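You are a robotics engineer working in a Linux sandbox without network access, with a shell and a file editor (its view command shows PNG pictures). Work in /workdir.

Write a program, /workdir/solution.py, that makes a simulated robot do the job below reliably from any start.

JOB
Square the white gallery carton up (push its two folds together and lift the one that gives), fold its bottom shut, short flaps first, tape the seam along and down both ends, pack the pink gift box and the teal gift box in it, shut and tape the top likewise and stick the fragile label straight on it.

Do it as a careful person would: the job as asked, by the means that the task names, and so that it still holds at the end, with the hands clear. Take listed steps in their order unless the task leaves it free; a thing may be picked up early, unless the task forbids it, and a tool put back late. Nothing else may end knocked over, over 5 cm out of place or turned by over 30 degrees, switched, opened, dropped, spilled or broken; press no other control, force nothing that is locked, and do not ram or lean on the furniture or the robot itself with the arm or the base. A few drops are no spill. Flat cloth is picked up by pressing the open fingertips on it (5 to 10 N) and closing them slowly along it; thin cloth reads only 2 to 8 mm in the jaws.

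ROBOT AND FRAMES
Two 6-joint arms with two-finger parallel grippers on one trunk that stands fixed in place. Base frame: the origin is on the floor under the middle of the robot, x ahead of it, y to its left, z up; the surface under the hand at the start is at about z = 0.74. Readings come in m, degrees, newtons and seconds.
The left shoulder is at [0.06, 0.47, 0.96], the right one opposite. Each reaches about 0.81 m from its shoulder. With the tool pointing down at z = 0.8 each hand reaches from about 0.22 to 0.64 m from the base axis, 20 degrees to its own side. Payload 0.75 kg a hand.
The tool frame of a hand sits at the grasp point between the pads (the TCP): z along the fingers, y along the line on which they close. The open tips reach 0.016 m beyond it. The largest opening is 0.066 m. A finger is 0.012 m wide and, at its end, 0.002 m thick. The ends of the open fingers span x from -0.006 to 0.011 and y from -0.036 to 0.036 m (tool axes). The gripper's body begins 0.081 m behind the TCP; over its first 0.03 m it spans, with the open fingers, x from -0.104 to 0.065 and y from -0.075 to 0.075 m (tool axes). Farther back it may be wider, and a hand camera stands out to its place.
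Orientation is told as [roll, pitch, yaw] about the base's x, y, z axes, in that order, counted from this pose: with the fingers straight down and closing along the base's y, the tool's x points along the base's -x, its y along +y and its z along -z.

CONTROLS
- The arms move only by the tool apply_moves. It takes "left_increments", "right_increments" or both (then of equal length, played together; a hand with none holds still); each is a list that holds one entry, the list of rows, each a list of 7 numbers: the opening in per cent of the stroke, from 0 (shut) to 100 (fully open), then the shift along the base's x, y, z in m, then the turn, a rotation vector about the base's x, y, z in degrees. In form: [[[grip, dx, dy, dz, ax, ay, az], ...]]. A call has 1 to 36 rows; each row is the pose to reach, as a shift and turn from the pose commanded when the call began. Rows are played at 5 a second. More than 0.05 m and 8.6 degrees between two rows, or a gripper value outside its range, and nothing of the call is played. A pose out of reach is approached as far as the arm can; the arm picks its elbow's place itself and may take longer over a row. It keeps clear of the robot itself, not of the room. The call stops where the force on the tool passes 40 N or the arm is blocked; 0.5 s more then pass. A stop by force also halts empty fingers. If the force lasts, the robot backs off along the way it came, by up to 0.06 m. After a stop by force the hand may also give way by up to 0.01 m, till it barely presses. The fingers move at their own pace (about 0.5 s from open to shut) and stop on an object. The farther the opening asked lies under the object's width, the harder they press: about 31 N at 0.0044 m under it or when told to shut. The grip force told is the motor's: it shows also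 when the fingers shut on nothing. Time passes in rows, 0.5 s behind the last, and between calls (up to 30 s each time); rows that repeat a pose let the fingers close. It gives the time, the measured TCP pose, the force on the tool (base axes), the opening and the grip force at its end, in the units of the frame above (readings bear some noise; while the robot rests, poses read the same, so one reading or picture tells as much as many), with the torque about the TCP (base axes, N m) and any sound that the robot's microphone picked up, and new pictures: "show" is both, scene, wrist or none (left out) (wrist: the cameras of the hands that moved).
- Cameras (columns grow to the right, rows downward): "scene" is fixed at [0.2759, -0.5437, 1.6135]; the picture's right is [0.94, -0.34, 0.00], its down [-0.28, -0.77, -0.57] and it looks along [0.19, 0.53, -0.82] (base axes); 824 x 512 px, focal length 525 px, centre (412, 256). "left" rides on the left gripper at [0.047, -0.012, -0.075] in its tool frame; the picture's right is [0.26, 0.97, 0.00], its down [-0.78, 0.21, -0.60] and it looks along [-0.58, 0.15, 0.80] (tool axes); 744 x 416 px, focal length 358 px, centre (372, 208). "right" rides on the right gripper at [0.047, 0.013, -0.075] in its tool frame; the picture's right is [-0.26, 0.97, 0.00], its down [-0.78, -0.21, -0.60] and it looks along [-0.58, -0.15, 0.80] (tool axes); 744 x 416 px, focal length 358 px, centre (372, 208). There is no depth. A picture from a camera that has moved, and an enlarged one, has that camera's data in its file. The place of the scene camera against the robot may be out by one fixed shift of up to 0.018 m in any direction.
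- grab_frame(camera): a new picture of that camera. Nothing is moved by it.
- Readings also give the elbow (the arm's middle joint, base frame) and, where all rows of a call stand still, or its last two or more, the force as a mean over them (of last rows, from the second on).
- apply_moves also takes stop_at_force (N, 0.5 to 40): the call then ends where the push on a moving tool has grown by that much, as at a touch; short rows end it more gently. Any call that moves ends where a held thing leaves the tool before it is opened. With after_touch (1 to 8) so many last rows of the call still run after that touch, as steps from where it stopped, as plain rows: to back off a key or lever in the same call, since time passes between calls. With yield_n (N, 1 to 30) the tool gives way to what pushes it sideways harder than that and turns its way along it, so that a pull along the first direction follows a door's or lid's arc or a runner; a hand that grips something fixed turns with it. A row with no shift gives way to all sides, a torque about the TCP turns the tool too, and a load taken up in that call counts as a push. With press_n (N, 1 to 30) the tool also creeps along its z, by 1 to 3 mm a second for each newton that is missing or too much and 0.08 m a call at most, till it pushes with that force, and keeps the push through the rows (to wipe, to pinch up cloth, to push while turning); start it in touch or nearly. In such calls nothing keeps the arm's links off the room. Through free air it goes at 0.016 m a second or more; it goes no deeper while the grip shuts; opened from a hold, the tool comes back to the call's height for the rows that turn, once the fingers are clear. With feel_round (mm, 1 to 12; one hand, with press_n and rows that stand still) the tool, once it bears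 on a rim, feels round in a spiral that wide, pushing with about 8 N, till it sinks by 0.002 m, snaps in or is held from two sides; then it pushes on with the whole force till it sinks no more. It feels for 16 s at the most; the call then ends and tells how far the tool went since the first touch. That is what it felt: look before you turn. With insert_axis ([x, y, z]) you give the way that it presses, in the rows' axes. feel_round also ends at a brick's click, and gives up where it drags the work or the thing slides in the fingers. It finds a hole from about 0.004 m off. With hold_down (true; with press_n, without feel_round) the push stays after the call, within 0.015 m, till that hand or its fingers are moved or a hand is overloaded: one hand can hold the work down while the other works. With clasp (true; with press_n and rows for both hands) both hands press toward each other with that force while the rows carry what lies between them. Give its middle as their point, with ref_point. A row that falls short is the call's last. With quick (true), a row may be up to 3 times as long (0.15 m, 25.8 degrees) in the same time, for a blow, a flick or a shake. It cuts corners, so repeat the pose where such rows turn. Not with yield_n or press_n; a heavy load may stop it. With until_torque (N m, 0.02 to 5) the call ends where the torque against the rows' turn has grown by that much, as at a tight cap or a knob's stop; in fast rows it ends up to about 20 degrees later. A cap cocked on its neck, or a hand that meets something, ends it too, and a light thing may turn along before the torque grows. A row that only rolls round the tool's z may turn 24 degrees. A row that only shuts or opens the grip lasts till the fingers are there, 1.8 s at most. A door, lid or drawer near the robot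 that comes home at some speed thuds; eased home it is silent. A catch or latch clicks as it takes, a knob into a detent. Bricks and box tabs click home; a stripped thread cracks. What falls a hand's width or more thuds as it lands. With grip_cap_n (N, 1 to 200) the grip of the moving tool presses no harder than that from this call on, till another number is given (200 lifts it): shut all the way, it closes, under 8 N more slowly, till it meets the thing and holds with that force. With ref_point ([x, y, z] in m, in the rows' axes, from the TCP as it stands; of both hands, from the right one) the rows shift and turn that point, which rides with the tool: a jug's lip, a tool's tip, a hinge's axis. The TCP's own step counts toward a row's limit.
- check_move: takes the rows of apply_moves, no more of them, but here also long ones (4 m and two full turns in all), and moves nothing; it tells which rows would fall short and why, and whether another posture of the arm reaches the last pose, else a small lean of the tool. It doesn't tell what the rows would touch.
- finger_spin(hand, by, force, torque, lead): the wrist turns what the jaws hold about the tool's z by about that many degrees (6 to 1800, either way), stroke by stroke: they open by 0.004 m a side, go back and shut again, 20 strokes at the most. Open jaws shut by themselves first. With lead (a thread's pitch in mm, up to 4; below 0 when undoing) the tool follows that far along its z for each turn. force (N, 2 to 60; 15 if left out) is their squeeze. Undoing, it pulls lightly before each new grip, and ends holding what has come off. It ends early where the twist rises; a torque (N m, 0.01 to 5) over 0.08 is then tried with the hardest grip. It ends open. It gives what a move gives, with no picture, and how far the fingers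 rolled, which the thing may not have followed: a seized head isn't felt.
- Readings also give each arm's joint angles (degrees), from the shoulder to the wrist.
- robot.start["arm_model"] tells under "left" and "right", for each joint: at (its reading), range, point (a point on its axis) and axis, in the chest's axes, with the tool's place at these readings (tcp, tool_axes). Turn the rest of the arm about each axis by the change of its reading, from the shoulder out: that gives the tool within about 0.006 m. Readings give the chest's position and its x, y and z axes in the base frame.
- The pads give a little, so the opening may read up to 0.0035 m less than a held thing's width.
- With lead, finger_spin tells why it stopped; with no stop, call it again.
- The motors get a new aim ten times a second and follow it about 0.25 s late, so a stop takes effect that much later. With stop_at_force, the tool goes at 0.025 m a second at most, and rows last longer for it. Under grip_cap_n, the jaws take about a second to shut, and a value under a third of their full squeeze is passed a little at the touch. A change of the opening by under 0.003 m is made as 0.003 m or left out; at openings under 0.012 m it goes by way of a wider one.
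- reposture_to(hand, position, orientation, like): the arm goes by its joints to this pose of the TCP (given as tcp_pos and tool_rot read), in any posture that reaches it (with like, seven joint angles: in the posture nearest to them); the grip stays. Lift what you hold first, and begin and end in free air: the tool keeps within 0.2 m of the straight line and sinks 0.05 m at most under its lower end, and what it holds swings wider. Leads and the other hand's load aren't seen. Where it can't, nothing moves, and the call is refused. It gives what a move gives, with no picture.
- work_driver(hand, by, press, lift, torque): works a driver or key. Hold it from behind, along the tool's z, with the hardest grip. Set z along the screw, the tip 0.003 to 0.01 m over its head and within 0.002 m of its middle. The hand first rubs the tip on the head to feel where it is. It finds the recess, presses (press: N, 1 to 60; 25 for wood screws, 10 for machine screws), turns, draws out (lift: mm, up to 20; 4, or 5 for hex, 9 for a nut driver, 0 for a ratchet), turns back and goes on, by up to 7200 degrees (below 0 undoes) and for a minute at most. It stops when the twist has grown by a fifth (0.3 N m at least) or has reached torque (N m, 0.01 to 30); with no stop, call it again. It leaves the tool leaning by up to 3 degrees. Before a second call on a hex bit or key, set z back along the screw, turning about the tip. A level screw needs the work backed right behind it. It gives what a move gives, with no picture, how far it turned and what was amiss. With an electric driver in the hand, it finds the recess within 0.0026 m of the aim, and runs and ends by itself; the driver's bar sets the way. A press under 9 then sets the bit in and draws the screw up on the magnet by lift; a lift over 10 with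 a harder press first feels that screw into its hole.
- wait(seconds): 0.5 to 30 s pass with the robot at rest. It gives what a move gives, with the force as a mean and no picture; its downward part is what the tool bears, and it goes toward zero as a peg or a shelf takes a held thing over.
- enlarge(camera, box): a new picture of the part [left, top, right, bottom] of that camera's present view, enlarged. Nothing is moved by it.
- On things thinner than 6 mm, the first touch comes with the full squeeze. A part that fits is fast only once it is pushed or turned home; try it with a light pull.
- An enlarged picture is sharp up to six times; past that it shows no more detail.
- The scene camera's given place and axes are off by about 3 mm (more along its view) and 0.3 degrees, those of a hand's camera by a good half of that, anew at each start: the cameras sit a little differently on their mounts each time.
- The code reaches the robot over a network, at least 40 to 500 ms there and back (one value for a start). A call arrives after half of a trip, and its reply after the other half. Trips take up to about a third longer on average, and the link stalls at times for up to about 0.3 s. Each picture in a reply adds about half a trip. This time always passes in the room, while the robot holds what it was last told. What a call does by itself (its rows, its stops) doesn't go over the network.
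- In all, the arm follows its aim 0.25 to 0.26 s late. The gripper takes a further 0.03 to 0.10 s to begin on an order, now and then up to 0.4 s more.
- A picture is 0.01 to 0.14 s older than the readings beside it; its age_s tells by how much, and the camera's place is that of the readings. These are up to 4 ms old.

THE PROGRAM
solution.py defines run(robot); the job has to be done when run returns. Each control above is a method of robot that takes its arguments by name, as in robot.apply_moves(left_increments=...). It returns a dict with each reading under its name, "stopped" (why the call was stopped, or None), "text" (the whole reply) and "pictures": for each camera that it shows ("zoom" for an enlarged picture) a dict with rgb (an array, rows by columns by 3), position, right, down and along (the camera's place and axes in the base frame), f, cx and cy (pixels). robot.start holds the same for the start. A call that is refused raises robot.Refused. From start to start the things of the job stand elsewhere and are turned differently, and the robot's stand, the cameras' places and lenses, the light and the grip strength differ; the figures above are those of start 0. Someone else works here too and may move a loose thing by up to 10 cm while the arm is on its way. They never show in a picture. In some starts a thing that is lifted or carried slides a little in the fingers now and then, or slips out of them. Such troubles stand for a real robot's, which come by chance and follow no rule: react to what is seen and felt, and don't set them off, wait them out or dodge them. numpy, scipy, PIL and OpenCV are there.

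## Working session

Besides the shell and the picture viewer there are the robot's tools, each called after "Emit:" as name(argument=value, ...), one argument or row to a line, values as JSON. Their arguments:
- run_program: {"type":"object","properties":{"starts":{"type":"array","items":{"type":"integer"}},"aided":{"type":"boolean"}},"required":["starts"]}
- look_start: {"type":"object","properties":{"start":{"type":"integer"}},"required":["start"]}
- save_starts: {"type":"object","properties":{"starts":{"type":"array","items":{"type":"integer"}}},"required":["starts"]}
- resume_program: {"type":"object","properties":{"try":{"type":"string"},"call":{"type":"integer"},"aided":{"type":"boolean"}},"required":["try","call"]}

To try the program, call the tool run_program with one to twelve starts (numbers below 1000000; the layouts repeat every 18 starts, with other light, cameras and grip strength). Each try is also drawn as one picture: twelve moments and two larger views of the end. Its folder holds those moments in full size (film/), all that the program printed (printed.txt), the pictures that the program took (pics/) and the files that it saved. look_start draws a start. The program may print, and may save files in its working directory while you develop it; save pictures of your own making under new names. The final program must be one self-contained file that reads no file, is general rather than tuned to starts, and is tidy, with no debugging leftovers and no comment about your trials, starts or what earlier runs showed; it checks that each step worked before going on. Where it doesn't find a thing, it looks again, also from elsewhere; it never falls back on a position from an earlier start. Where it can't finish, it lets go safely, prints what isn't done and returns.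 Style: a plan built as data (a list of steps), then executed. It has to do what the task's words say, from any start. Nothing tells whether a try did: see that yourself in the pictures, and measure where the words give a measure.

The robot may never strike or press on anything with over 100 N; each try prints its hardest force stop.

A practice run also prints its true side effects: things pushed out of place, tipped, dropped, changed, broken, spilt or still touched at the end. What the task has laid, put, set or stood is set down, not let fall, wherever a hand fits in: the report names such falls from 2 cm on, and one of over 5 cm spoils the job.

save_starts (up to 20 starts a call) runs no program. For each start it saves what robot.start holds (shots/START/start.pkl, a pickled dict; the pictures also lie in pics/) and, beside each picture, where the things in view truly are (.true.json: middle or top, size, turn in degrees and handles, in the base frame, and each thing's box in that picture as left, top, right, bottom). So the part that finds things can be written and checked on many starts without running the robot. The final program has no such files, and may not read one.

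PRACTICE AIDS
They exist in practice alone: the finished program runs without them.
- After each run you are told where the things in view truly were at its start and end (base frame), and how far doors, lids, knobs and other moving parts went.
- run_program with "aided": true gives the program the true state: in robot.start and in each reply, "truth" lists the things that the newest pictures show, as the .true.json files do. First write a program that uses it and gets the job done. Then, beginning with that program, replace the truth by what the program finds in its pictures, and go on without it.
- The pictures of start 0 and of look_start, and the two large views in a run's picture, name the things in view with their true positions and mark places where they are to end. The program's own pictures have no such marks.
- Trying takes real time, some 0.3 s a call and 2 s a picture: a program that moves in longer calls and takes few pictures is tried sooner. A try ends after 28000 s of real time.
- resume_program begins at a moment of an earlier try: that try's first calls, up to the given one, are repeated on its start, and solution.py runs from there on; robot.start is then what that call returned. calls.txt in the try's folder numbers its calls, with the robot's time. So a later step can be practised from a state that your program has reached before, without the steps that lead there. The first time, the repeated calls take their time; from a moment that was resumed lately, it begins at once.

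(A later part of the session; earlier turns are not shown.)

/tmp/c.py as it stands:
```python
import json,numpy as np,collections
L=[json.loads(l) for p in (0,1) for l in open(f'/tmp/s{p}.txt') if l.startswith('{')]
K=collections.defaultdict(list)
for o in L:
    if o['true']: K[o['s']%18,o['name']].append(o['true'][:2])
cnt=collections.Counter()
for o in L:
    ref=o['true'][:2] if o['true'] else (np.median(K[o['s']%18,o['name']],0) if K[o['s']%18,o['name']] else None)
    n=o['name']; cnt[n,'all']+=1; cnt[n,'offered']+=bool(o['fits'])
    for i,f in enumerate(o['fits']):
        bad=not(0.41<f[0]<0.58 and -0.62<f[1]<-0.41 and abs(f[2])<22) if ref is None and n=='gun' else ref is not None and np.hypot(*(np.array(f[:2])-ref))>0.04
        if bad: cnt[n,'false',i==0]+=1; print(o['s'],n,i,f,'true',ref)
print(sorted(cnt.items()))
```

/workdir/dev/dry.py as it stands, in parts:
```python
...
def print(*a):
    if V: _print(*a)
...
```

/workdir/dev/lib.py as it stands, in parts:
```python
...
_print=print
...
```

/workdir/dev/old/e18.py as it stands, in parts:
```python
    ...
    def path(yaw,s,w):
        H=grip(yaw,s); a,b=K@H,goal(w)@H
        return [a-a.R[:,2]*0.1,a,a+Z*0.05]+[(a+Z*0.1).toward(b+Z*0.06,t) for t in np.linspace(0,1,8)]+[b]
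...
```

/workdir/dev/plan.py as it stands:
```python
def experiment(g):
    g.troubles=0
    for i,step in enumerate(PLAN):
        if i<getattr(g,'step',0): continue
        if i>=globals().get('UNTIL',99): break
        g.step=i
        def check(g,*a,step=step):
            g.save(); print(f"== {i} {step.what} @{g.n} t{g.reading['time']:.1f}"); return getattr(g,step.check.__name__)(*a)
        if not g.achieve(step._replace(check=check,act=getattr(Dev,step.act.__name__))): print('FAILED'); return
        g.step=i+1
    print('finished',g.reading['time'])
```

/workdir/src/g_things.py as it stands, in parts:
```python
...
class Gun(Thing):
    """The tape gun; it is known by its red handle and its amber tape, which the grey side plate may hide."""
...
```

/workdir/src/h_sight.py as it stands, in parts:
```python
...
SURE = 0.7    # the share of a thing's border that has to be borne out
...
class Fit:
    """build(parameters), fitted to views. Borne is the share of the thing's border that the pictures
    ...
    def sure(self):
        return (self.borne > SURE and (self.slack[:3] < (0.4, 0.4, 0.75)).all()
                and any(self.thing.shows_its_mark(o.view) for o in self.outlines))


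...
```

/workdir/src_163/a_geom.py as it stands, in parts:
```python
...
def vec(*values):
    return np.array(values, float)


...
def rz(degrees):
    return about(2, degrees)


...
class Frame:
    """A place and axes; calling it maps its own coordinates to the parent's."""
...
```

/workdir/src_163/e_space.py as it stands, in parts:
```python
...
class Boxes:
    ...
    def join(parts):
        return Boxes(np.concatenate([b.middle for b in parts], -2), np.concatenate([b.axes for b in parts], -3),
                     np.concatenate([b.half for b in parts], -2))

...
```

```bash
cd /workdir; python3 /tmp/c.py | grep -E "(box|feeder|gun) 0 "; python3 - <<'E'
import json,numpy as np
L=[json.loads(l) for p in (0,1) for l in open(f'/tmp/s{p}.txt') if l.startswith('{')]
for o in L:
    if o['true'] and o['fits'] and o['name']!='gun':
        f=o['fits'][0]; per=360 if o['name']=='feeder' else 180
        d=(f[2]-o['true'][2]-90+per/2)%per-per/2
        if abs(d)>8: print(o['s'],o['name'],f,o['true'])
E
cat src/o_pack.py
```

```text
67 feeder 0 [0.41, 0.102, -2, 0.75, 0.5] true [0.524, 0.097]
1000 feeder 0 [0.474, 0.295, -30, 0.85, 0.23] true [0.586, 0.203]
1006 pink gift box 0 [0.575, 0.293, 6, 1.0, 0.14] true [0.306, 0.225]
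1016 pink gift box 0 [0.342, 0.193, 12, 0.91, 0.26] true [0.304, 0.223]
1060 teal gift box 0 [0.385, 0.238, -21, 0.99, 0.37] true [0.43, 0.257]
1068 pink gift box 0 [0.616, 0.336, -26, 0.83, 0.26] true [0.379, 0.22]
54 pink gift box 0 [0.403, 0.136, 5, 1.0, 0.24] true [0.365, 0.158]
78 pink gift box 0 [0.617, 0.315, -3, 0.79, 0.31] true [0.379, 0.22]
1031 pink gift box 0 [0.38, 0.093, 3, 0.94, 0.41] true [0.33, 0.139]
1041 gun 0 [0.448, -0.546, -22, 0.88, 0.32] true None
0 teal gift box [0.496, 0.154, 83, 1.0, 0.59] [0.498, 0.142, -96.0]
2 pink gift box [0.408, 0.117, -95, 1.0, 1.0] [0.408, 0.117, -95.0]
2 teal gift box [0.549, 0.158, -75, 1.0, 1.0] [0.548, 0.159, -75.0]
4 teal gift box [0.426, 0.189, 79, 1.0, 1.0] [0.417, 0.17, -101.0]
6 pink gift box [0.374, 0.222, -93, 1.0, 1.0] [0.379, 0.22, -93.0]
6 teal gift box [0.469, 0.232, 75, 1.0, 0.98] [0.473, 0.229, -105.0]
8 teal gift box [0.442, 0.273, 60, 1.0, 0.62] [0.434, 0.27, -120.0]
10 pink gift box [0.383, 0.209, -86, 1.0, 1.0] [0.384, 0.211, -86.0]
10 teal gift box [0.471, 0.207, -83, 1.0, 1.0] [0.47, 0.209, -83.0]
12 pink gift box [0.389, 0.136, -82, 1.0, 0.41] [0.384, 0.135, -81.0]
12 teal gift box [0.48, 0.171, -82, 1.0, 1.0] [0.475, 0.17, -82.0]
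14 pink gift box [0.419, 0.133, 80, 1.0, 0.95] [0.42, 0.136, -100.0]
14 teal gift box [0.528, 0.145, -86, 1.0, 1.0] [0.527, 0.148, -85.0]
16 pink gift box [0.303, 0.218, -106, 0.83, 0.63] [0.306, 0.225, -108.0]
16 teal gift box [0.429, 0.252, 72, 1.0, 0.27] [0.43, 0.257, -107.0]
24 pink gift box [0.38, 0.215, 48, 0.82, 0.22] [0.379, 0.22, -93.0]
24 teal gift box [0.487, 0.221, 74, 1.0, 0.51] [0.473, 0.229, -105.0]
41 pink gift box [0.335, 0.138, -87, 1.0, 0.52] [0.33, 0.139, -87.0]
41 teal gift box [0.42, 0.128, 80, 1.0, 0.67] [0.414, 0.127, -99.0]
49 pink gift box [0.324, 0.109, -72, 1.0, 0.58] [0.321, 0.111, -72.0]
49 teal gift box [0.424, 0.092, -93, 1.0, 1.0] [0.42, 0.093, -92.0]
59 pink gift box [0.333, 0.144, 93, 1.0, 0.41] [0.33, 0.139, -87.0]
59 feeder [0.547, 0.189, -167, 0.8, 0.21] [0.522, 0.158, -79.0]
67 pink gift box [0.316, 0.114, -72, 1.0, 1.0] [0.321, 0.111, -72.0]
67 teal gift box [0.415, 0.097, -92, 1.0, 0.84] [0.42, 0.093, -92.0]
67 feeder [0.41, 0.102, -2, 0.75, 0.5] [0.524, 0.097, -70.0]
96 pink gift box [0.392, 0.228, -93, 0.78, 0.37] [0.379, 0.22, -93.0]
96 teal gift box [0.486, 0.238, 75, 1.0, 0.88] [0.473, 0.229, -105.0]
132 pink gift box [0.39, 0.198, -93, 1.0, 1.0] [0.379, 0.22, -93.0]
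132 teal gift box [0.485, 0.205, 76, 1.0, 1.0] [0.473, 0.229, -105.0]
1000 pink gift box [0.388, 0.206, -86, 1.0, 1.0] [0.384, 0.211, -86.0]
1000 teal gift box [0.477, 0.203, -83, 0.79, 0.79] [0.47, 0.209, -83.0]
1000 feeder [0.474, 0.295, -30, 0.85, 0.23] [0.586, 0.203, -84.0]
1002 pink gift box [0.39, 0.146, 99, 1.0, 0.95] [0.384, 0.135, -81.0]
1002 teal gift box [0.483, 0.181, -82, 1.0, 1.0] [0.475, 0.17, -82.0]
1004 pink gift box [0.426, 0.148, -100, 1.0, 1.0] [0.42, 0.136, -100.0]
1004 teal gift box [0.536, 0.163, -86, 0.97, 1.0] [0.527, 0.148, -85.0]
1006 pink gift box [0.575, 0.293, 6, 1.0, 0.14] [0.306, 0.225, -108.0]
1008 pink gift box [0.366, 0.178, 94, 1.0, 1.0] [0.365, 0.158, -86.0]
1008 teal gift box [0.502, 0.163, 84, 1.0, 0.65] [0.498, 0.142, -96.0]
1010 pink gift box [0.406, 0.138, -96, 1.0, 1.0] [0.408, 0.117, -95.0]
1010 teal gift box [0.551, 0.182, -75, 1.0, 1.0] [0.548, 0.159, -75.0]
1012 teal gift box [0.416, 0.172, 79, 1.0, 1.0] [0.417, 0.17, -101.0]
1014 pink gift box [0.382, 0.237, -94, 1.0, 1.0] [0.379, 0.22, -93.0]
1014 teal gift box [0.479, 0.246, 74, 1.0, 1.0] [0.473, 0.229, -105.0]
1016 teal gift box [0.434, 0.268, 60, 0.98, 0.39] [0.434, 0.27, -120.0]
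1018 teal gift box [0.467, 0.217, -78, 1.0, 0.43] [0.47, 0.209, -83.0]
1020 pink gift box [0.373, 0.145, -80, 1.0, 1.0] [0.384, 0.135, -81.0]
1020 teal gift box [0.466, 0.182, -82, 1.0, 1.0] [0.475, 0.17, -82.0]
1022 pink gift box [0.424, 0.131, 80, 1.0, 0.98] [0.42, 0.136, -100.0]
1022 teal gift box [0.533, 0.143, -85, 1.0, 1.0] [0.527, 0.148, -85.0]
1024 pink gift box [0.308, 0.25, -107, 1.0, 1.0] [0.306, 0.225, -108.0]
1024 teal gift box [0.433, 0.285, -105, 1.0, 0.44] [0.43, 0.257, -107.0]
1026 pink gift box [0.367, 0.155, -86, 1.0, 0.41] [0.365, 0.158, -86.0]
1026 teal gift box [0.502, 0.14, 83, 1.0, 1.0] [0.498, 0.142, -96.0]
1028 pink gift box [0.403, 0.117, -95, 1.0, 0.96] [0.408, 0.117, -95.0]
1028 teal gift box [0.542, 0.158, -76, 1.0, 1.0] [0.548, 0.159, -75.0]
1032 pink gift box [0.381, 0.215, 85, 0.97, 0.33] [0.379, 0.22, -93.0]
1032 teal gift box [0.472, 0.225, 75, 0.98, 1.0] [0.473, 0.229, -105.0]
1034 pink gift box [0.31, 0.223, -79, 1.0, 1.0] [0.304, 0.223, -79.0]
1034 teal gift box [0.441, 0.268, 59, 1.0, 0.53] [0.434, 0.27, -120.0]
1036 pink gift box [0.383, 0.214, -86, 1.0, 0.87] [0.384, 0.211, -86.0]
1036 teal gift box [0.471, 0.212, -83, 1.0, 0.58] [0.47, 0.209, -83.0]
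1038 pink gift box [0.389, 0.148, -81, 1.0, 1.0] [0.384, 0.135, -81.0]
1038 teal gift box [0.483, 0.184, -82, 1.0, 1.0] [0.475, 0.17, -82.0]
1040 pink gift box [0.411, 0.124, 80, 1.0, 1.0] [0.42, 0.136, -100.0]
1040 teal gift box [0.521, 0.135, 94, 1.0, 1.0] [0.527, 0.148, -85.0]
1042 teal gift box [0.434, 0.259, 73, 1.0, 0.43] [0.43, 0.257, -107.0]
1044 pink gift box [0.361, 0.182, -86, 1.0, 1.0] [0.365, 0.158, -86.0]
1044 teal gift box [0.498, 0.167, 84, 1.0, 1.0] [0.498, 0.142, -96.0]
1046 pink gift box [0.405, 0.113, 84, 1.0, 1.0] [0.408, 0.117, -95.0]
1046 teal gift box [0.546, 0.155, -75, 1.0, 1.0] [0.548, 0.159, -75.0]
1048 teal gift box [0.422, 0.186, -101, 1.0, 0.59] [0.417, 0.17, -101.0]
1050 pink gift box [0.38, 0.21, -93, 1.0, 1.0] [0.379, 0.22, -93.0]
1050 teal gift box [0.475, 0.218, -105, 1.0, 1.0] [0.473, 0.229, -105.0]
1052 pink gift box [0.299, 0.244, 99, 1.0, 0.94] [0.304, 0.223, -79.0]
1052 teal gift box [0.429, 0.292, 60, 1.0, 1.0] [0.434, 0.27, -120.0]
1054 pink gift box [0.388, 0.236, -86, 1.0, 1.0] [0.384, 0.211, -86.0]
1054 teal gift box [0.476, 0.235, -83, 1.0, 1.0] [0.47, 0.209, -83.0]
1056 pink gift box [0.385, 0.134, -80, 1.0, 1.0] [0.384, 0.135, -81.0]
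1056 teal gift box [0.477, 0.169, -82, 0.99, 1.0] [0.475, 0.17, -82.0]
1058 pink gift box [0.419, 0.131, 80, 1.0, 0.57] [0.42, 0.136, -100.0]
1058 teal gift box [0.527, 0.145, -86, 1.0, 0.81] [0.527, 0.148, -85.0]
1062 teal gift box [0.493, 0.135, -96, 1.0, 0.39] [0.498, 0.142, -96.0]
1064 pink gift box [0.422, 0.14, 84, 1.0, 0.89] [0.408, 0.117, -95.0]
1064 teal gift box [0.566, 0.185, -75, 1.0, 1.0] [0.548, 0.159, -75.0]
1066 pink gift box [0.302, 0.209, -76, 1.0, 1.0] [0.304, 0.213, -76.0]
1066 teal gift box [0.418, 0.166, 79, 1.0, 1.0] [0.417, 0.17, -101.0]
1068 pink gift box [0.616, 0.336, -26, 0.83, 0.26] [0.379, 0.22, -93.0]
1070 pink gift box [0.31, 0.225, -79, 1.0, 0.6] [0.304, 0.223, -79.0]
1070 teal gift box [0.439, 0.272, 60, 1.0, 1.0] [0.434, 0.27, -120.0]
1 teal gift box [0.538, 0.124, -80, 1.0, 0.26] [0.528, 0.114, -74.0]
3 pink gift box [0.315, 0.272, 79, 1.0, 0.97] [0.307, 0.255, -101.0]
3 teal gift box [0.447, 0.28, 68, 1.0, 0.6] [0.438, 0.261, -112.0]
5 pink gift box [0.333, 0.141, 93, 1.0, 1.0] [0.33, 0.139, -87.0]
5 teal gift box [0.419, 0.129, -99, 1.0, 1.0] [0.414, 0.127, -99.0]
7 pink gift box [0.308, 0.273, -81, 1.0, 1.0] [0.302, 0.265, -81.0]
7 teal gift box [0.416, 0.237, -88, 1.0, 1.0] [0.408, 0.231, -88.0]
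9 pink gift box [0.375, 0.136, -82, 1.0, 0.67] [0.38, 0.121, -83.0]
9 teal gift box [0.474, 0.151, 93, 1.0, 0.52] [0.477, 0.134, -87.0]
11 teal gift box [0.42, 0.195, -98, 1.0, 0.55] [0.414, 0.178, -98.0]
13 pink gift box [0.32, 0.138, -71, 1.0, 0.93] [0.321, 0.111, -72.0]
13 teal gift box [0.421, 0.122, -93, 1.0, 1.0] [0.42, 0.093, -92.0]
15 teal gift box [0.437, 0.188, 86, 1.0, 0.66] [0.435, 0.158, -94.0]
17 pink gift box [0.335, 0.182, -71, 1.0, 1.0] [0.33, 0.168, -72.0]
17 teal gift box [0.429, 0.207, -93, 1.0, 1.0] [0.423, 0.19, -93.0]
36 pink gift box [0.374, 0.162, -86, 1.0, 1.0] [0.365, 0.158, -86.0]
36 teal gift box [0.511, 0.147, 84, 1.0, 1.0] [0.498, 0.142, -96.0]
42 pink gift box [0.376, 0.233, -93, 1.0, 1.0] [0.379, 0.22, -93.0]
42 teal gift box [0.473, 0.244, 75, 1.0, 1.0] [0.473, 0.229, -105.0]
54 teal gift box [0.503, 0.151, 84, 1.0, 0.52] [0.498, 0.142, -96.0]
60 pink gift box [0.377, 0.225, -93, 1.0, 0.47] [0.379, 0.22, -93.0]
60 teal gift box [0.472, 0.234, 75, 1.0, 0.34] [0.473, 0.229, -105.0]
78 teal gift box [0.477, 0.241, 74, 1.0, 0.31] [0.473, 0.229, -105.0]
114 pink gift box [0.386, 0.229, -94, 1.0, 0.44] [0.379, 0.22, -93.0]
114 teal gift box [0.479, 0.24, 75, 1.0, 1.0] [0.473, 0.229, -105.0]
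150 pink gift box [0.371, 0.214, -93, 1.0, 1.0] [0.379, 0.22, -93.0]
150 teal gift box [0.469, 0.223, 75, 0.87, 1.0] [0.473, 0.229, -105.0]
1001 pink gift box [0.312, 0.168, -75, 1.0, 1.0] [0.307, 0.181, -75.0]
1001 teal gift box [0.422, 0.165, 82, 1.0, 0.77] [0.414, 0.178, -98.0]
1003 pink gift box [0.315, 0.126, -72, 1.0, 1.0] [0.321, 0.111, -72.0]
1003 teal gift box [0.417, 0.11, -92, 1.0, 0.74] [0.42, 0.093, -92.0]
1005 pink gift box [0.316, 0.166, -89, 1.0, 1.0] [0.311, 0.145, -89.0]
1005 teal gift box [0.443, 0.18, -93, 1.0, 0.58] [0.435, 0.158, -94.0]
1007 pink gift box [0.336, 0.186, -71, 1.0, 0.96] [0.33, 0.168, -72.0]
1007 teal gift box [0.431, 0.211, -93, 1.0, 1.0] [0.423, 0.19, -93.0]
1009 pink gift box [0.402, 0.094, -74, 1.0, 0.92] [0.409, 0.09, -75.0]
1009 teal gift box [0.523, 0.12, 105, 1.0, 0.61] [0.528, 0.114, -74.0]
1011 pink gift box [0.3, 0.253, 80, 1.0, 0.54] [0.307, 0.255, -101.0]
1011 teal gift box [0.432, 0.26, 68, 1.0, 0.79] [0.438, 0.261, -112.0]
1013 pink gift box [0.329, 0.144, 92, 1.0, 1.0] [0.33, 0.139, -87.0]
1013 teal gift box [0.414, 0.133, -99, 0.99, 0.81] [0.414, 0.127, -99.0]
1015 pink gift box [0.31, 0.264, 95, 1.0, 0.32] [0.302, 0.265, -81.0]
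1015 teal gift box [0.419, 0.229, -88, 1.0, 0.59] [0.408, 0.231, -88.0]
1017 pink gift box [0.382, 0.126, -82, 1.0, 1.0] [0.38, 0.121, -83.0]
1017 teal gift box [0.479, 0.141, 92, 0.99, 1.0] [0.477, 0.134, -87.0]
1019 pink gift box [0.309, 0.187, -75, 1.0, 1.0] [0.307, 0.181, -75.0]
1019 teal gift box [0.419, 0.184, 82, 1.0, 1.0] [0.414, 0.178, -98.0]
1021 pink gift box [0.326, 0.118, -72, 1.0, 1.0] [0.321, 0.111, -72.0]
1021 teal gift box [0.426, 0.101, -93, 1.0, 1.0] [0.42, 0.093, -92.0]
1023 pink gift box [0.313, 0.152, 83, 1.0, 0.35] [0.311, 0.145, -89.0]
1025 pink gift box [0.327, 0.172, -72, 1.0, 0.59] [0.33, 0.168, -72.0]
1025 teal gift box [0.42, 0.195, -93, 1.0, 1.0] [0.423, 0.19, -93.0]
1027 pink gift box [0.404, 0.081, -74, 1.0, 0.72] [0.409, 0.09, -75.0]
1027 teal gift box [0.523, 0.105, -74, 1.0, 0.64] [0.528, 0.114, -74.0]
1033 teal gift box [0.414, 0.238, -88, 1.0, 0.98] [0.408, 0.231, -88.0]
1035 pink gift box [0.386, 0.124, 97, 1.0, 0.67] [0.38, 0.121, -83.0]
1035 teal gift box [0.484, 0.138, -87, 1.0, 1.0] [0.477, 0.134, -87.0]
1037 teal gift box [0.425, 0.199, 82, 0.9, 0.74] [0.414, 0.178, -98.0]
1039 pink gift box [0.321, 0.117, -72, 1.0, 1.0] [0.321, 0.111, -72.0]
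1039 teal gift box [0.421, 0.1, -92, 1.0, 0.31] [0.42, 0.093, -92.0]
1041 pink gift box [0.307, 0.151, -89, 1.0, 1.0] [0.311, 0.145, -89.0]
1041 teal gift box [0.431, 0.165, -94, 1.0, 0.41] [0.435, 0.158, -94.0]
1043 pink gift box [0.348, 0.161, -72, 1.0, 1.0] [0.33, 0.168, -72.0]
1043 teal gift box [0.445, 0.182, -92, 1.0, 0.67] [0.423, 0.19, -93.0]
1045 teal gift box [0.536, 0.121, 83, 0.87, 0.27] [0.528, 0.114, -74.0]
1047 pink gift box [0.311, 0.271, 78, 1.0, 0.99] [0.307, 0.255, -101.0]
1047 teal gift box [0.443, 0.278, 68, 0.99, 1.0] [0.438, 0.261, -112.0]
1049 pink gift box [0.333, 0.142, -87, 1.0, 0.5] [0.33, 0.139, -87.0]
1049 teal gift box [0.42, 0.132, 80, 0.91, 0.19] [0.414, 0.127, -99.0]
1051 pink gift box [0.312, 0.269, -81, 1.0, 0.69] [0.302, 0.265, -81.0]
1051 teal gift box [0.42, 0.235, 92, 1.0, 0.59] [0.408, 0.231, -88.0]
1053 pink gift box [0.378, 0.132, -82, 1.0, 1.0] [0.38, 0.121, -83.0]
1053 teal gift box [0.476, 0.146, -87, 1.0, 0.98] [0.477, 0.134, -87.0]
1055 pink gift box [0.312, 0.164, -74, 0.76, 0.66] [0.307, 0.181, -75.0]
1055 teal gift box [0.44, 0.151, 27, 0.85, 0.18] [0.414, 0.178, -98.0]
1057 pink gift box [0.319, 0.109, -45, 0.74, 0.23] [0.321, 0.111, -72.0]
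1057 teal gift box [0.434, 0.109, -92, 1.0, 0.99] [0.42, 0.093, -92.0]
1059 pink gift box [0.316, 0.149, -89, 1.0, 1.0] [0.311, 0.145, -89.0]
1059 teal gift box [0.441, 0.162, -94, 1.0, 1.0] [0.435, 0.158, -94.0]
1061 pink gift box [0.329, 0.162, -72, 1.0, 1.0] [0.33, 0.168, -72.0]
1061 teal gift box [0.421, 0.185, -93, 1.0, 1.0] [0.423, 0.19, -93.0]
1063 pink gift box [0.408, 0.112, -74, 1.0, 0.29] [0.409, 0.09, -75.0]
1063 teal gift box [0.529, 0.139, -75, 1.0, 1.0] [0.528, 0.114, -74.0]
1065 pink gift box [0.299, 0.269, 79, 1.0, 0.59] [0.307, 0.255, -101.0]
1065 teal gift box [0.432, 0.276, 68, 1.0, 0.98] [0.438, 0.261, -112.0]
1067 pink gift box [0.328, 0.169, -87, 1.0, 1.0] [0.33, 0.139, -87.0]
1067 teal gift box [0.414, 0.158, 81, 1.0, 1.0] [0.414, 0.127, -99.0]
1069 pink gift box [0.293, 0.293, -81, 1.0, 0.73] [0.302, 0.265, -81.0]
1069 teal gift box [0.399, 0.259, -87, 1.0, 0.43] [0.408, 0.231, -88.0]
1071 pink gift box [0.386, 0.138, -82, 1.0, 0.97] [0.38, 0.121, -83.0]
1071 teal gift box [0.485, 0.153, -87, 1.0, 1.0] [0.477, 0.134, -87.0]


# --------------------------------------------------------- packing and label

GENTLE_GRIP = 12
GIFT_PLAY = 0.005, 0.001, 0.005, 1, 5, 1    # how far a gift box may shift and turn in the fingers
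FLOOR = -0.045    # the inside of the shut bottom, in the carton's frame
RELAY_PLACES = [Frame(vec(x, y, TABLE_TOP), rz(-55))    # both hands reach these
                for x, y in ((0.41, -0.05), (0.38, -0.05), (0.35, -0.07))]


def gift_grip(turn, pitch, along, depth):
    return placed(rz(turn) @ vec(along, 0, GIFT[2] - depth), aimed(turn, pitch), TIP)


class Packing(Taping):
    """Puts the gift boxes crosswise on the carton's floor, and the label on its top."""

    def __init__(self, robot):
        super().__init__(robot)
        self.contents = {}    # the gift boxes, in the carton's frame
        self.label_state = 'waiting'    # then 'laid', then 'pressed'
        self.label_hold = None          # the hand's yaw and roll against the label

    def in_carton(self, name):
        x, y, _ = self.things['carton'].frame.local(self.things[name].middle())
        return abs(x) < LENGTH / 2 and abs(y) < WIDTH / 2

    def is_packed(self, name):
        """A box that has fallen into the carton may show no more than a sliver of its lid."""
        carton = self.see('carton')
        if not self.in_carton(name):
            self.see(name)
            return False
        floor = carton.frame(grid((-0.09, 0.09), (-0.06, 0.06), 0.003) + Z * (FLOOR + GIFT[2]))
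        view = self.look('right', name, floor.mean(0), 0.3, Z, 15)
        self.rest('right')
        share = view.likeness(self.things[name].colour, view.project(floor)[None]).mean()
        if share > 0.08:
            self.adopt(name, [view])
        else:
            try:
                self.see(name)
            except Trouble:
                if share < 0.005:
                    raise
        if self.in_carton(name):
            box = self.things.pop(name)
            self.contents[name] = box.at(carton.frame.inverse() @ box.frame)
        return name in self.contents

    def pack(self, name):
        """Puts a gift box in; where it cannot be taken for that, it is first brought to a better place."""
        near = 'left' if self.things[name].frame.p[1] > -0.12 else 'right'
        if self.things[name].is_upright():
            moves = [(self.put_in, 'right'), (self.relay, near)]
        else:
            moves = itertools.product((self.tilt, self.swivel), (near, other(near)))
        for move, h in moves:
            try:
                return move(h, name)
            except NoPosture:
                if self.held:
                    raise
                self.withdraw(h)
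        self.inspect(name)
        self.drag(near, name)

    def drag(self, h, name):
        """Presses a fingertip on a gift box and draws it toward where both hands reach, clear of its neighbours."""
        def drawing_a_box(yaw, pitch, way):
            middle = self.things[name].middle()
            frame = touching(middle + Z * (middle[2] - TABLE_TOP), aimed(yaw, pitch))
            return [frame + Z * 0.06, frame, frame + rz(way) @ X * 0.05]

        def options():
            frame, middle = self.things[name].frame, self.things[name].middle()
            ways = [way for way in heading(RELAY_PLACES[1].p - middle) + vec(0, 30, -30, 60, -60, 90, -90, 135, -135)
                    if self.room(name, [frame + rz(way) @ X * shift for shift in (0.025, 0.05)]) > 0.004
                    and middle[0] + 0.05 * cosd(way) > 0.31]
            return [(-yaw * self.arms[h].side, pitch, way)
                    for way in ways[:2] for pitch in (30, 45, 60) for yaw in (45, 20, 70)]

        _, start, end = drawing_a_box(*self.close_in(name, Way(h, drawing_a_box, options, 0.0))[0])
        self.go(h, start + Z * 0.004, 0.008)
        self.press(h, start, -Z * 6)
        force = 2 * unit(end.p - start.p) - Z * 6
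        self.go(h, [self.pressing(h, frame, force) for frame in (start, end)], 0.005, hold=1)
        self.lift_off(h)
        self.things[name] = self.things[name].at(self.things[name].frame + (end.p - start.p))

    def take_gift(self, h, name, above, grip):
        width = np.abs(grip.R[:, 1] @ self.things[name].frame.R) @ GIFT
        self.go(h, above.toward(grip, 0.55))
        self.settle(h)
        self.go(h, grip, 0.01)
        self.things[name].tumbled = True
        self.take(h, name, (width - 0.006, width + 0.005), GENTLE_GRIP)
        self.go(h, grip + Z * 0.012, 0.008, hold=2)
        if self.width(h) < width - 0.012:
            raise Slipped(f'the {name} has not come up with the {h} hand')

    def tilt(self, h, name):
        """Gives a fallen gift box a quarter turn: onto an end, or from there onto its base."""
        if abs(self.things[name].frame.R[2, 0]) > 0.7:
            self.reorient(h, name, [Z], (60, 45), range(-150, 151, 30))
        else:
            self.reorient(h, name, [X, -X], (25, 45), range(-150, 151, 30))

    def swivel(self, h, name):
        """Turns a gift box that stands on an end till its lid faces the left arm, which can then tilt it."""
        frame = self.things[name].frame
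        if abs(frame.R[2, 0]) < 0.7:
            raise NoPosture(f'the {name} does not stand on an end')
        yaws = [wrap(way - heading(frame.R[:, 2])) for way in (125, 150)]
        self.reorient(h, name, [frame.R[2].round()], (0, 25, -25), yaws)

    def reorient(self, h, name, ups, pitches, yaws):
        """Takes a gift box near an end, turns it till one of its own axes points up, and sets it down."""
        def way(up, yaw, spot):
            box = self.things[name]
            goal = box.at(box.frame.righted(box.frame.R @ up)).moved(0, 0, yaw)
            return [box.at(box.frame.toward(goal.frame + (spot - goal.middle()), t)).on_table().frame
                    for t in np.linspace(0, 1, 9)]

        def turning_a_box(up, yaw, spot, pitch, roll):
            top = self.things[name].frame.R[2].round()
            side = Z if top[0] else up
            grip = placed(Z * GIFT[2] / 2 + X * 0.035 * (top + side)[0],
                          tool_axes(-top * cosd(pitch) - side * sind(pitch), roll * np.cross(top, side)), TIP)
            frames = [frame @ grip for frame in way(up, yaw, spot)]
            return [backed(frames[0], 0.07), frames[0], *[frame + Z * 0.03 for frame in frames],
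                    frames[-1] + Z * 0.001, backed(frames[-1], 0.07)]

        def options():
            ways = itertools.product(ups, sorted(yaws, key=abs), [place.p for place in RELAY_PLACES[::2]])
            return [(*option, pitch, roll) for option in ways if self.room(name, way(*option)[3:]) > 0.008
                    for pitch in pitches for roll in (1, -1)]

        self.shift_gift(h, name, turning_a_box, options)

    def shift_gift(self, h, name, path, options):
        path = path(*self.close_in(name, Way(h, path, options, STROKE, skip=0))[0])
        self.take_gift(h, name, *path[:2])
        self.go(h, path[2:-2])
        self.go(h, path[-2], 0.008)
        self.release(h, STROKE)
        self.go(h, path[-1])

    def relay(self, h, name):
        """Moves a gift box to where the right hand can take it. One that lies near the label is first drawn back."""
        def way(turn, place, back, steps):
            here, there = self.things[name].frame - X * back, place @ Frame(Z * 0, rz(-turn))
            return ([frame + Z * 0.012 for frame in (self.things[name].frame, here)]
                    + [here.toward(there, t) + Z * 0.045 for t in np.linspace(0, 1, steps)] + [there + Z * 0.001])

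        def relaying_a_box(turn, place, back, pitch, along):
            grip = gift_grip(turn, pitch, along, 0.02)
            here, *rest = [frame @ grip for frame in (self.things[name].frame, *way(turn, place, back, 5))]
            return [here + Z * 0.06, here, *rest, rest[-1] + Z * 0.06]

        def options():
            ways = []
            for place, turn in itertools.product(RELAY_PLACES, (0, 180)):
                backs = [back for back in (0, 0.02, 0.04, 0.06)
                         if self.room(name, way(turn, place, back, 17)[2:]) > 0.009
                         and self.room(name, way(turn, place, back, 2)[1:2]) > -0.001]
                ways += [(turn, place, back) for back in backs[:1]]
            return [(*option, pitch, along) for option in ways
                    for along in (0, -0.02, 0.02, -0.035, 0.035, -0.048, 0.048) for pitch in (20, 10, 30, 40, 55)]

        self.shift_gift(h, name, relaying_a_box, options)

    def put_in(self, h, name):
        """The first box goes toward the end whose flap stands straighter, the second one beside it.
        Where the first has fallen in and left no room, the second one is laid on it."""
        carton, floor = self.things['carton'], FLOOR
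        x = -0.046 if carton.flaps[0, 1] > carton.flaps[180, 1] else 0.046
        for first in self.contents.values():
            ends = first.edges()[0][:, 0]
            x = min(ends.min() - GIFT[1] / 2 - 0.009, ends.max() + GIFT[1] / 2 + 0.009, key=abs)
            if abs(x) > 0.05:
                x, floor = np.clip(ends.mean(), -0.02, 0.02), FLOOR + GIFT[2]

        def inside(turn, x, height):
            lean = np.interp(x, (-0.046, -0.02, 0.02, 0.046), (14, 9.5, -9.5, -14))    # keeps the hand off the flaps
            return self.things['carton'].level() @ Frame(vec(x, 0, floor + height), ry(lean) @ rz(-90 - turn))

        def way_in(turn, grip):
            places = (0, 0.19 + FLOOR - floor), (0, 0.05), (x, 0.045), (x, 0.008 + abs(x) / 7)
            return [inside(turn, *place) @ grip for place in places]

        def packing_a_box(turn):
            grip = gift_grip(turn, 23, 0.035, 0.013)
            here = self.things[name].frame @ grip
            return [here + Z * 0.06, here, here + Z * 0.2] + way_in(turn, grip)

        (turn,), = self.close_in(name, Way(h, packing_a_box, [(0,), (180,)], STROKE, ('carton',)))
        path = packing_a_box(turn)
        self.take_gift(h, name, *path[:2])
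        self.go(h, path[2:4])
        self.settle(h)
        self.see_held(h, GIFT_PLAY, ('scene', h), (0, -12, 12))
        self.adopt('carton', [self.picture('scene', 'carton', carton.edges()[0])])
        way = way_in(turn, self.held[h].grip)
        self.go(h, way[0])
        self.settle(h)
        self.go(h, way[1], 0.01)
        self.go(h, way[2:], 0.005, turn=2)
        self.release(h, 0.062, inside(turn, x, 0))
        self.go(h, way[2::-1], 0.01)

    def label_place(self):
        """On the front flap, along the seam."""
        carton = self.things['carton']
        return carton.level() @ Frame(vec(0, 0.028 * sind(carton.front), LID), rz(180))

    def is_labelled(self):
        carton = self.see('carton')
        self.things['carton'] = carton.bent(dict.fromkeys(carton.flaps, 90)).at(carton.level()).on_table()
        if 'left' in self.held or self.label_on_feeder() or self.label_state == 'waiting':
            self.things.pop('label', None)
            self.label_state = 'waiting'
            return False
        place = self.label_place()
        self.things['label'] = Thing(place + Z * 0.0015, LABEL_SHAPE, 'red', LABEL_BAND)
        return self.see('label').frame.near(place, 0.03, 10)

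    def label_on_feeder(self):
        """Tells whether the label is seen there, and notes how it lies."""
        self.glance('feeder')
        feeder = self.things['feeder']
        fit = self.match(Thing(feeder.frame, LABEL_SHAPE, 'red', LABEL_BAND, LABEL_WHITE), self.views)
        if not (fit.sure() and fit.thing.frame.near(feeder.frame, 0.04, 35)):
            return False
        if not fit.thing.frame.near(feeder.frame, 0.004, 3):
            self.things['feeder'] = feeder.with_label_at(fit.thing.frame)
        return True

    def lay_label(self):
        """Takes the label by the end that stands out of its feeder, lets the other end touch down and
        lowers it in an arc."""
        def pinch(yaw, pitch, roll):
            frame = self.things['feeder'].frame
            return placed(frame(depth - LABEL_END, 0, 0), frame.R @ aimed(yaw, pitch, roll), TIP)

        def peeled(frame, share=1.0):
            return frame + self.things['feeder'].frame.R @ vec(-0.04, 0, 0.05) * share

        def taking_the_label(*option):
            return [backed(pinch(*option), 0.033), pinch(*option), peeled(pinch(*option))]

        def lay(yaw, roll, angle):
            place = self.label_place()
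            point = X * LABEL_END + ry(angle) @ X * (depth - 2 * LABEL_END + 0.001)
            return placed(place(point), place.R @ ry(25) @ aimed(yaw, 90, roll), TIP)

        def laying_the_label(*option):
            low = lay(*option, 5)
            return [lay(*option, 39) + Z * 0.05, lay(*option, 39), low, low - self.label_place().R[:, 0] * 0.035]

        if self.label_state != 'waiting':
            raise Trouble('the label does not lie straight on the carton')
        depth = self.things['feeder'].pinch_depth()
        if 'left' not in self.held:
            holds = [(yaw, roll) for yaw in (0, -10, 10, -20, 20) for roll in (90, -90)]
            ways = self.choose('left', laying_the_label, holds, 0.008, ('carton',))
            options = [(yaw, pitch, roll) for pitch in (80, 72) for _, (yaw, roll), _ in ways]
            option, = self.close_in('feeder', Way('left', taking_the_label, options, 0.024))
            self.go('left', pinch(*option), 0.01)
            self.settle('left')
            self.go('left', 0.0, hold=3, options={'grip_cap_n': FULL_GRIP})
            label = Thing(self.things['feeder'].frame, LABEL_SHAPE)
            self.hold('left', 'label', label, label.frame.inverse() @ self.aim('left'))
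            self.label_hold = option[::2]
            self.go('left', peeled(pinch(*option), 0.22), 0.004)
            self.go('left', [peeled(pinch(*option)), peeled(pinch(*option)) + Z * 0.05], 0.008)
        hold = self.approach('left', laying_the_label, [self.label_hold], None, ('carton',))
        self.glance('carton', 'left')
        self.go('left', lay(*hold, 39) + Z * 0.012, 0.01)
        self.settle('left')
        self.go('left', [lay(*hold, angle) for angle in (39, 34, 28, 22, 16, 10)], 0.004)
        self.settle('left', tries=1)
        self.go('left', lay(*hold, 5), 0.004)
        self.label_state = 'laid'
        self.release('left', 0.008, self.label_place())
        self.go('left', [lay(*hold, 5) + self.label_place().R @ vec(-back, 0, up)
                         for back, up in ((0.012, 0), (0.035, 0.003), (0.045, 0.03))], 0.003)

    def label_is_fast(self):
        return self.label_state == 'pressed' and self.is_labelled()

    def dab_label(self):
        def dab(yaw, pitch, roll, x, height=0.0):
            place = self.label_place()
            return touching(place(x, 0, height), place.R @ aimed(yaw, pitch, roll))

        def dabbing_the_label(*option):
            return [dab(*option, 0.04, 0.03), dab(*option, 0.04), dab(*option, -0.048)]

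        def approach(h, yaws):
            options = [(yaw, pitch, roll) for pitch in (55, 45, 65, 35) for yaw in yaws for roll in (0, 180)]
            return h, self.approach(h, dabbing_the_label, options, 0.0, ('carton', 'label'))

        try:
            h, where = approach('left', (0, -15, 15, -30, 30))
        except NoPosture:
            h, where = approach('right', range(0, 360, 20))
        self.glance('carton', h)
        for x in (0.04, 0.01, -0.02, -0.048):
            self.go(h, [dab(*where, x, 0.018), dab(*where, x, 0.004),
                        self.pressing(h, dab(*where, x), -Z * 6), dab(*where, x, 0.018)], 0.004)
        self.label_state = 'pressed'
```

```bash
cd /workdir; cat > /tmp/d.py <<'E'
exec(open('/workdir/dev/lib.py').read())
import collections
C=collections.Counter(); t0=time.time()
for r in sorted(os.listdir('/workdir/runs'))[::-1]:
    if int(r[:3])<116 or not os.path.exists(f'/workdir/runs/{r}/v') or time.time()-t0>400: continue
    log=open(f'/workdir/runs/{r}/log.txt').read()
    import re
    for m in re.finditer(r'see (\d+) gun (\d)v b([\d.]+)',log):
        n,k,b=int(m[1]),int(m[2]),float(m[3]); F=[f for f in sorted(glob.glob(f'/workdir/runs/{r}/v/*.pkl')) if int(f[-8:-4])<=n][-k:]
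        try: D=[pickle.load(open(f,'rb')) for f in F]
        except Exception: continue
        t=D[-1]['truth'].get('red tape gun')
        if not t or t['centre'][2]>0.772 or t.get('tilt',0)>3 or b<0.7 or r.endswith('150'): continue
        T=Gun(Frame(vec(*t['centre']),rz(t['yaw']))); V=[d['view'] for d in D]; f=Fit(T.varied,T.spread,V)
        old=f.borne>SURE and (f.slack[:3]<(0.4,0.4,0.75)).all(); key='+'.join(d['camera'] for d in D)
        C[key,bool(old),bool(f.sure())]+=1
        if old and not f.sure() and key!='scene': _print(r,n,key,f.borne,f.thing.frame.p.round(3))
_print(sorted(C.items()))
E
python3 /tmp/d.py; dev/mk dev/plan.py PATIENCE=8
```

```text
[(('right', True, True), 93), (('scene', True, False), 2), (('scene', True, True), 6), (('scene+right', True, True), 24)]
built
```

Emit:
run_program(
  starts=[150,1067],
  aided=true,
)

```text
start 150: the program ran to its end; ended at 1957 s after 904 calls; force stops 0; side effects: none; picture: runs/169_start150/film.png
truly, at the start (base frame, m): white gallery carton middle [0.47, -0.02, 0.742], turned -90.0 degrees; pink gift box middle [0.379, 0.22, 0.757], turned -93.0 degrees; white gallery carton inside top [0.425, -0.02, 0.813], turned -90.0 degrees; teal gift box middle [0.473, 0.229, 0.757], turned -105.0 degrees; fragile label middle [0.585, 0.26, 0.815], turned -93.0 degrees; white gallery carton front bottom flap middle [0.384, -0.02, 0.742], turned to 0.0 degrees (shut 90.0, open 0.0); white gallery carton back bottom flap middle [0.384, -0.16, 0.751], turned to 0.0 degrees (shut 90.0, open 0.0); white gallery carton left bottom flap middle [0.388, 0.01, 0.748], turned to 0.0 degrees (shut 90.0, open 0.0); white gallery carton left wall middle [0.47, 0.01, 0.748], turned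 to 2.0 degrees (shut 90.0, open 0.0); white gallery carton back wall middle [0.47, -0.16, 0.751], turned to 178.0 degrees (shut 90.0, open 0.0); label feeder middle [0.611, 0.259, 0.777], turned -93.0 degrees; white gallery carton left top flap middle [0.552, 0.01, 0.748], turned to 0.0 degrees (shut 90.0, open 0.0); white gallery carton front top flap middle [0.556, -0.02, 0.742], turned to 0.0 degrees (shut 90.0, open 0.0); white gallery carton back top flap middle [0.556, -0.16, 0.751], turned to 0.0 degrees (shut 90.0, open 0.0)
truly, at the end (base frame, m): white gallery carton middle [0.458, -0.107, 0.792], turned -48.0 degrees; fragile label middle [0.432, -0.138, 0.845], turned -138.0 degrees; white gallery carton back top flap middle [0.38, -0.181, 0.843], turned to 90.5 degrees (shut 90.0, open 0.0); white gallery carton back wall middle [0.353, -0.205, 0.792], turned to 90.7 degrees (shut 90.0, open 0.0); red tape gun middle [0.496, -0.455, 0.769], turned 10.0 degrees; white gallery carton right wall middle [0.474, -0.231, 0.792], turned to 89.3 degrees (shut 90.0, open 0.0); white gallery carton back bottom flap middle [0.38, -0.181, 0.742], turned to 90.0 degrees (shut 90.0, open 0.0); white gallery carton front top flap middle [0.432, -0.131, 0.843], turned to 90.7 degrees (shut 90.0, open 0.0); white gallery carton left top flap middle [0.361, -0.107, 0.836], turned to 95.9 degrees (shut 90.0, open 0.0); white gallery carton left wall middle [0.337, -0.081, 0.792], turned to 89.3 degrees (shut 90.0, open 0.0)
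truly, parts that move: white gallery carton front bottom flap turns from 90 (shut) to 0 (open) degrees: 0 at the start, 0 to 90.8 on the way, 90 at the end; white gallery carton back bottom flap turns from 90 (shut) to 0 (open) degrees: 0 at the start, -0.9 to 90.7 on the way, 90 at the end; white gallery carton left bottom flap turns from 90 (shut) to 0 (open) degrees: 0 at the start, -0.1 to 156.3 on the way, 89.7 at the end; white gallery carton left wall turns from 90 (shut) to 0 (open) degrees: 2 at the start, 2 to 135 on the way, 89.3 at the end; white gallery carton back wall turns from 90 (shut) to 0 (open) degrees: 178 at the start, 45 to 178 on the way, 90.7 at the end; white gallery carton left top flap turns from 90 (shut) to 0 (open) degrees: 0 at the start, 0 to 155.9 on the way, 95.9 at the end; white gallery carton front top flap turns from 90 (shut) to 0 (open) degrees: 0 at the start, -0.4 to 90.8 on the way, 90.7 at the end; white gallery carton back top flap turns from 90 (shut) to 0 (open) degrees: 0 at the start, -1.4 to 90.7 on the way, 90.5 at the end

start 1067: the program ran to its end; ended at 1496 s after 775 calls; force stops 0; side effects: none; picture: runs/169_start1067/film.png
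truly, at the start (base frame, m): white gallery carton middle [0.42, -0.12, 0.742], turned -90.0 degrees; pink gift box middle [0.33, 0.139, 0.757], turned -87.0 degrees; white gallery carton inside top [0.375, -0.12, 0.813], turned -90.0 degrees; teal gift box middle [0.414, 0.127, 0.757], turned -99.0 degrees; fragile label middle [0.522, 0.158, 0.815], turned -79.0 degrees; white gallery carton left bottom flap middle [0.338, -0.09, 0.748], turned to 0.0 degrees (shut 90.0, open 0.0); white gallery carton front bottom flap middle [0.334, -0.12, 0.742], turned to 0.0 degrees (shut 90.0, open 0.0); white gallery carton left wall middle [0.42, -0.09, 0.748], turned to 2.0 degrees (shut 90.0, open 0.0); white gallery carton back bottom flap middle [0.334, -0.26, 0.751], turned to 0.0 degrees (shut 90.0, open 0.0); label feeder middle [0.548, 0.163, 0.777], turned -79.0 degrees; white gallery carton back wall middle [0.42, -0.26, 0.751], turned to 178.0 degrees (shut 90.0, open 0.0); white gallery carton right bottom flap middle [0.338, -0.29, 0.744], turned to -0.0 degrees (shut 90.0, open 0.0); white gallery carton right wall middle [0.42, -0.29, 0.744], turned to 2.0 degrees (shut 90.0, open 0.0); white gallery carton left top flap middle [0.502, -0.09, 0.748], turned to 0.0 degrees (shut 90.0, open 0.0); white gallery carton front top flap middle [0.506, -0.12, 0.742], turned to 0.0 degrees (shut 90.0, open 0.0); white gallery carton back top flap middle [0.506, -0.26, 0.751], turned to 0.0 degrees (shut 90.0, open 0.0)
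truly, at the end (base frame, m): white gallery carton middle [0.469, -0.108, 0.792], turned -46.0 degrees; fragile label middle [0.44, -0.142, 0.845], turned -136.0 degrees; white gallery carton back top flap middle [0.396, -0.186, 0.843], turned to 90.3 degrees (shut 90.0, open 0.0); white gallery carton back wall middle [0.37, -0.211, 0.792], turned to 92.0 degrees (shut 90.0, open 0.0); white gallery carton left top flap middle [0.374, -0.111, 0.835], turned to 96.0 degrees (shut 90.0, open 0.0); white gallery carton right top flap middle [0.465, -0.208, 0.838], turned to 91.8 degrees (shut 90.0, open 0.0); label feeder middle [0.548, 0.163, 0.777], turned -79.0 degrees; white gallery carton front top flap middle [0.444, -0.133, 0.843], turned to 90.5 degrees (shut 90.0, open 0.0); white gallery carton left wall middle [0.348, -0.087, 0.792], turned to 88.0 degrees (shut 90.0, open 0.0); white gallery carton right wall middle [0.491, -0.232, 0.792], turned to 88.0 degrees (shut 90.0, open 0.0)
truly, parts that move: white gallery carton left bottom flap turns from 90 (shut) to 0 (open) degrees: 0 at the start, -0.2 to 158.8 on the way, 89.7 at the end; white gallery carton front bottom flap turns from 90 (shut) to 0 (open) degrees: 0 at the start, -1.5 to 90.6 on the way, 90 at the end; white gallery carton left wall turns from 90 (shut) to 0 (open) degrees: 2 at the start, 2 to 135 on the way, 88 at the end; white gallery carton back bottom flap turns from 90 (shut) to 0 (open) degrees: 0 at the start, -0.5 to 90.6 on the way, 90 at the end; white gallery carton back wall turns from 90 (shut) to 0 (open) degrees: 178 at the start, 45 to 178 on the way, 92 at the end; white gallery carton right bottom flap turns from 90 (shut) to 0 (open) degrees: -0 at the start,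 -0 to 155.1 on the way, 89.7 at the end; white gallery carton right wall turns from 90 (shut) to 0 (open) degrees: 2 at the start, 2 to 135 on the way, 88 at the end; white gallery carton left top flap turns from 90 (shut) to 0 (open) degrees: 0 at the start, 0 to 158.7 on the way, 96 at the end
```

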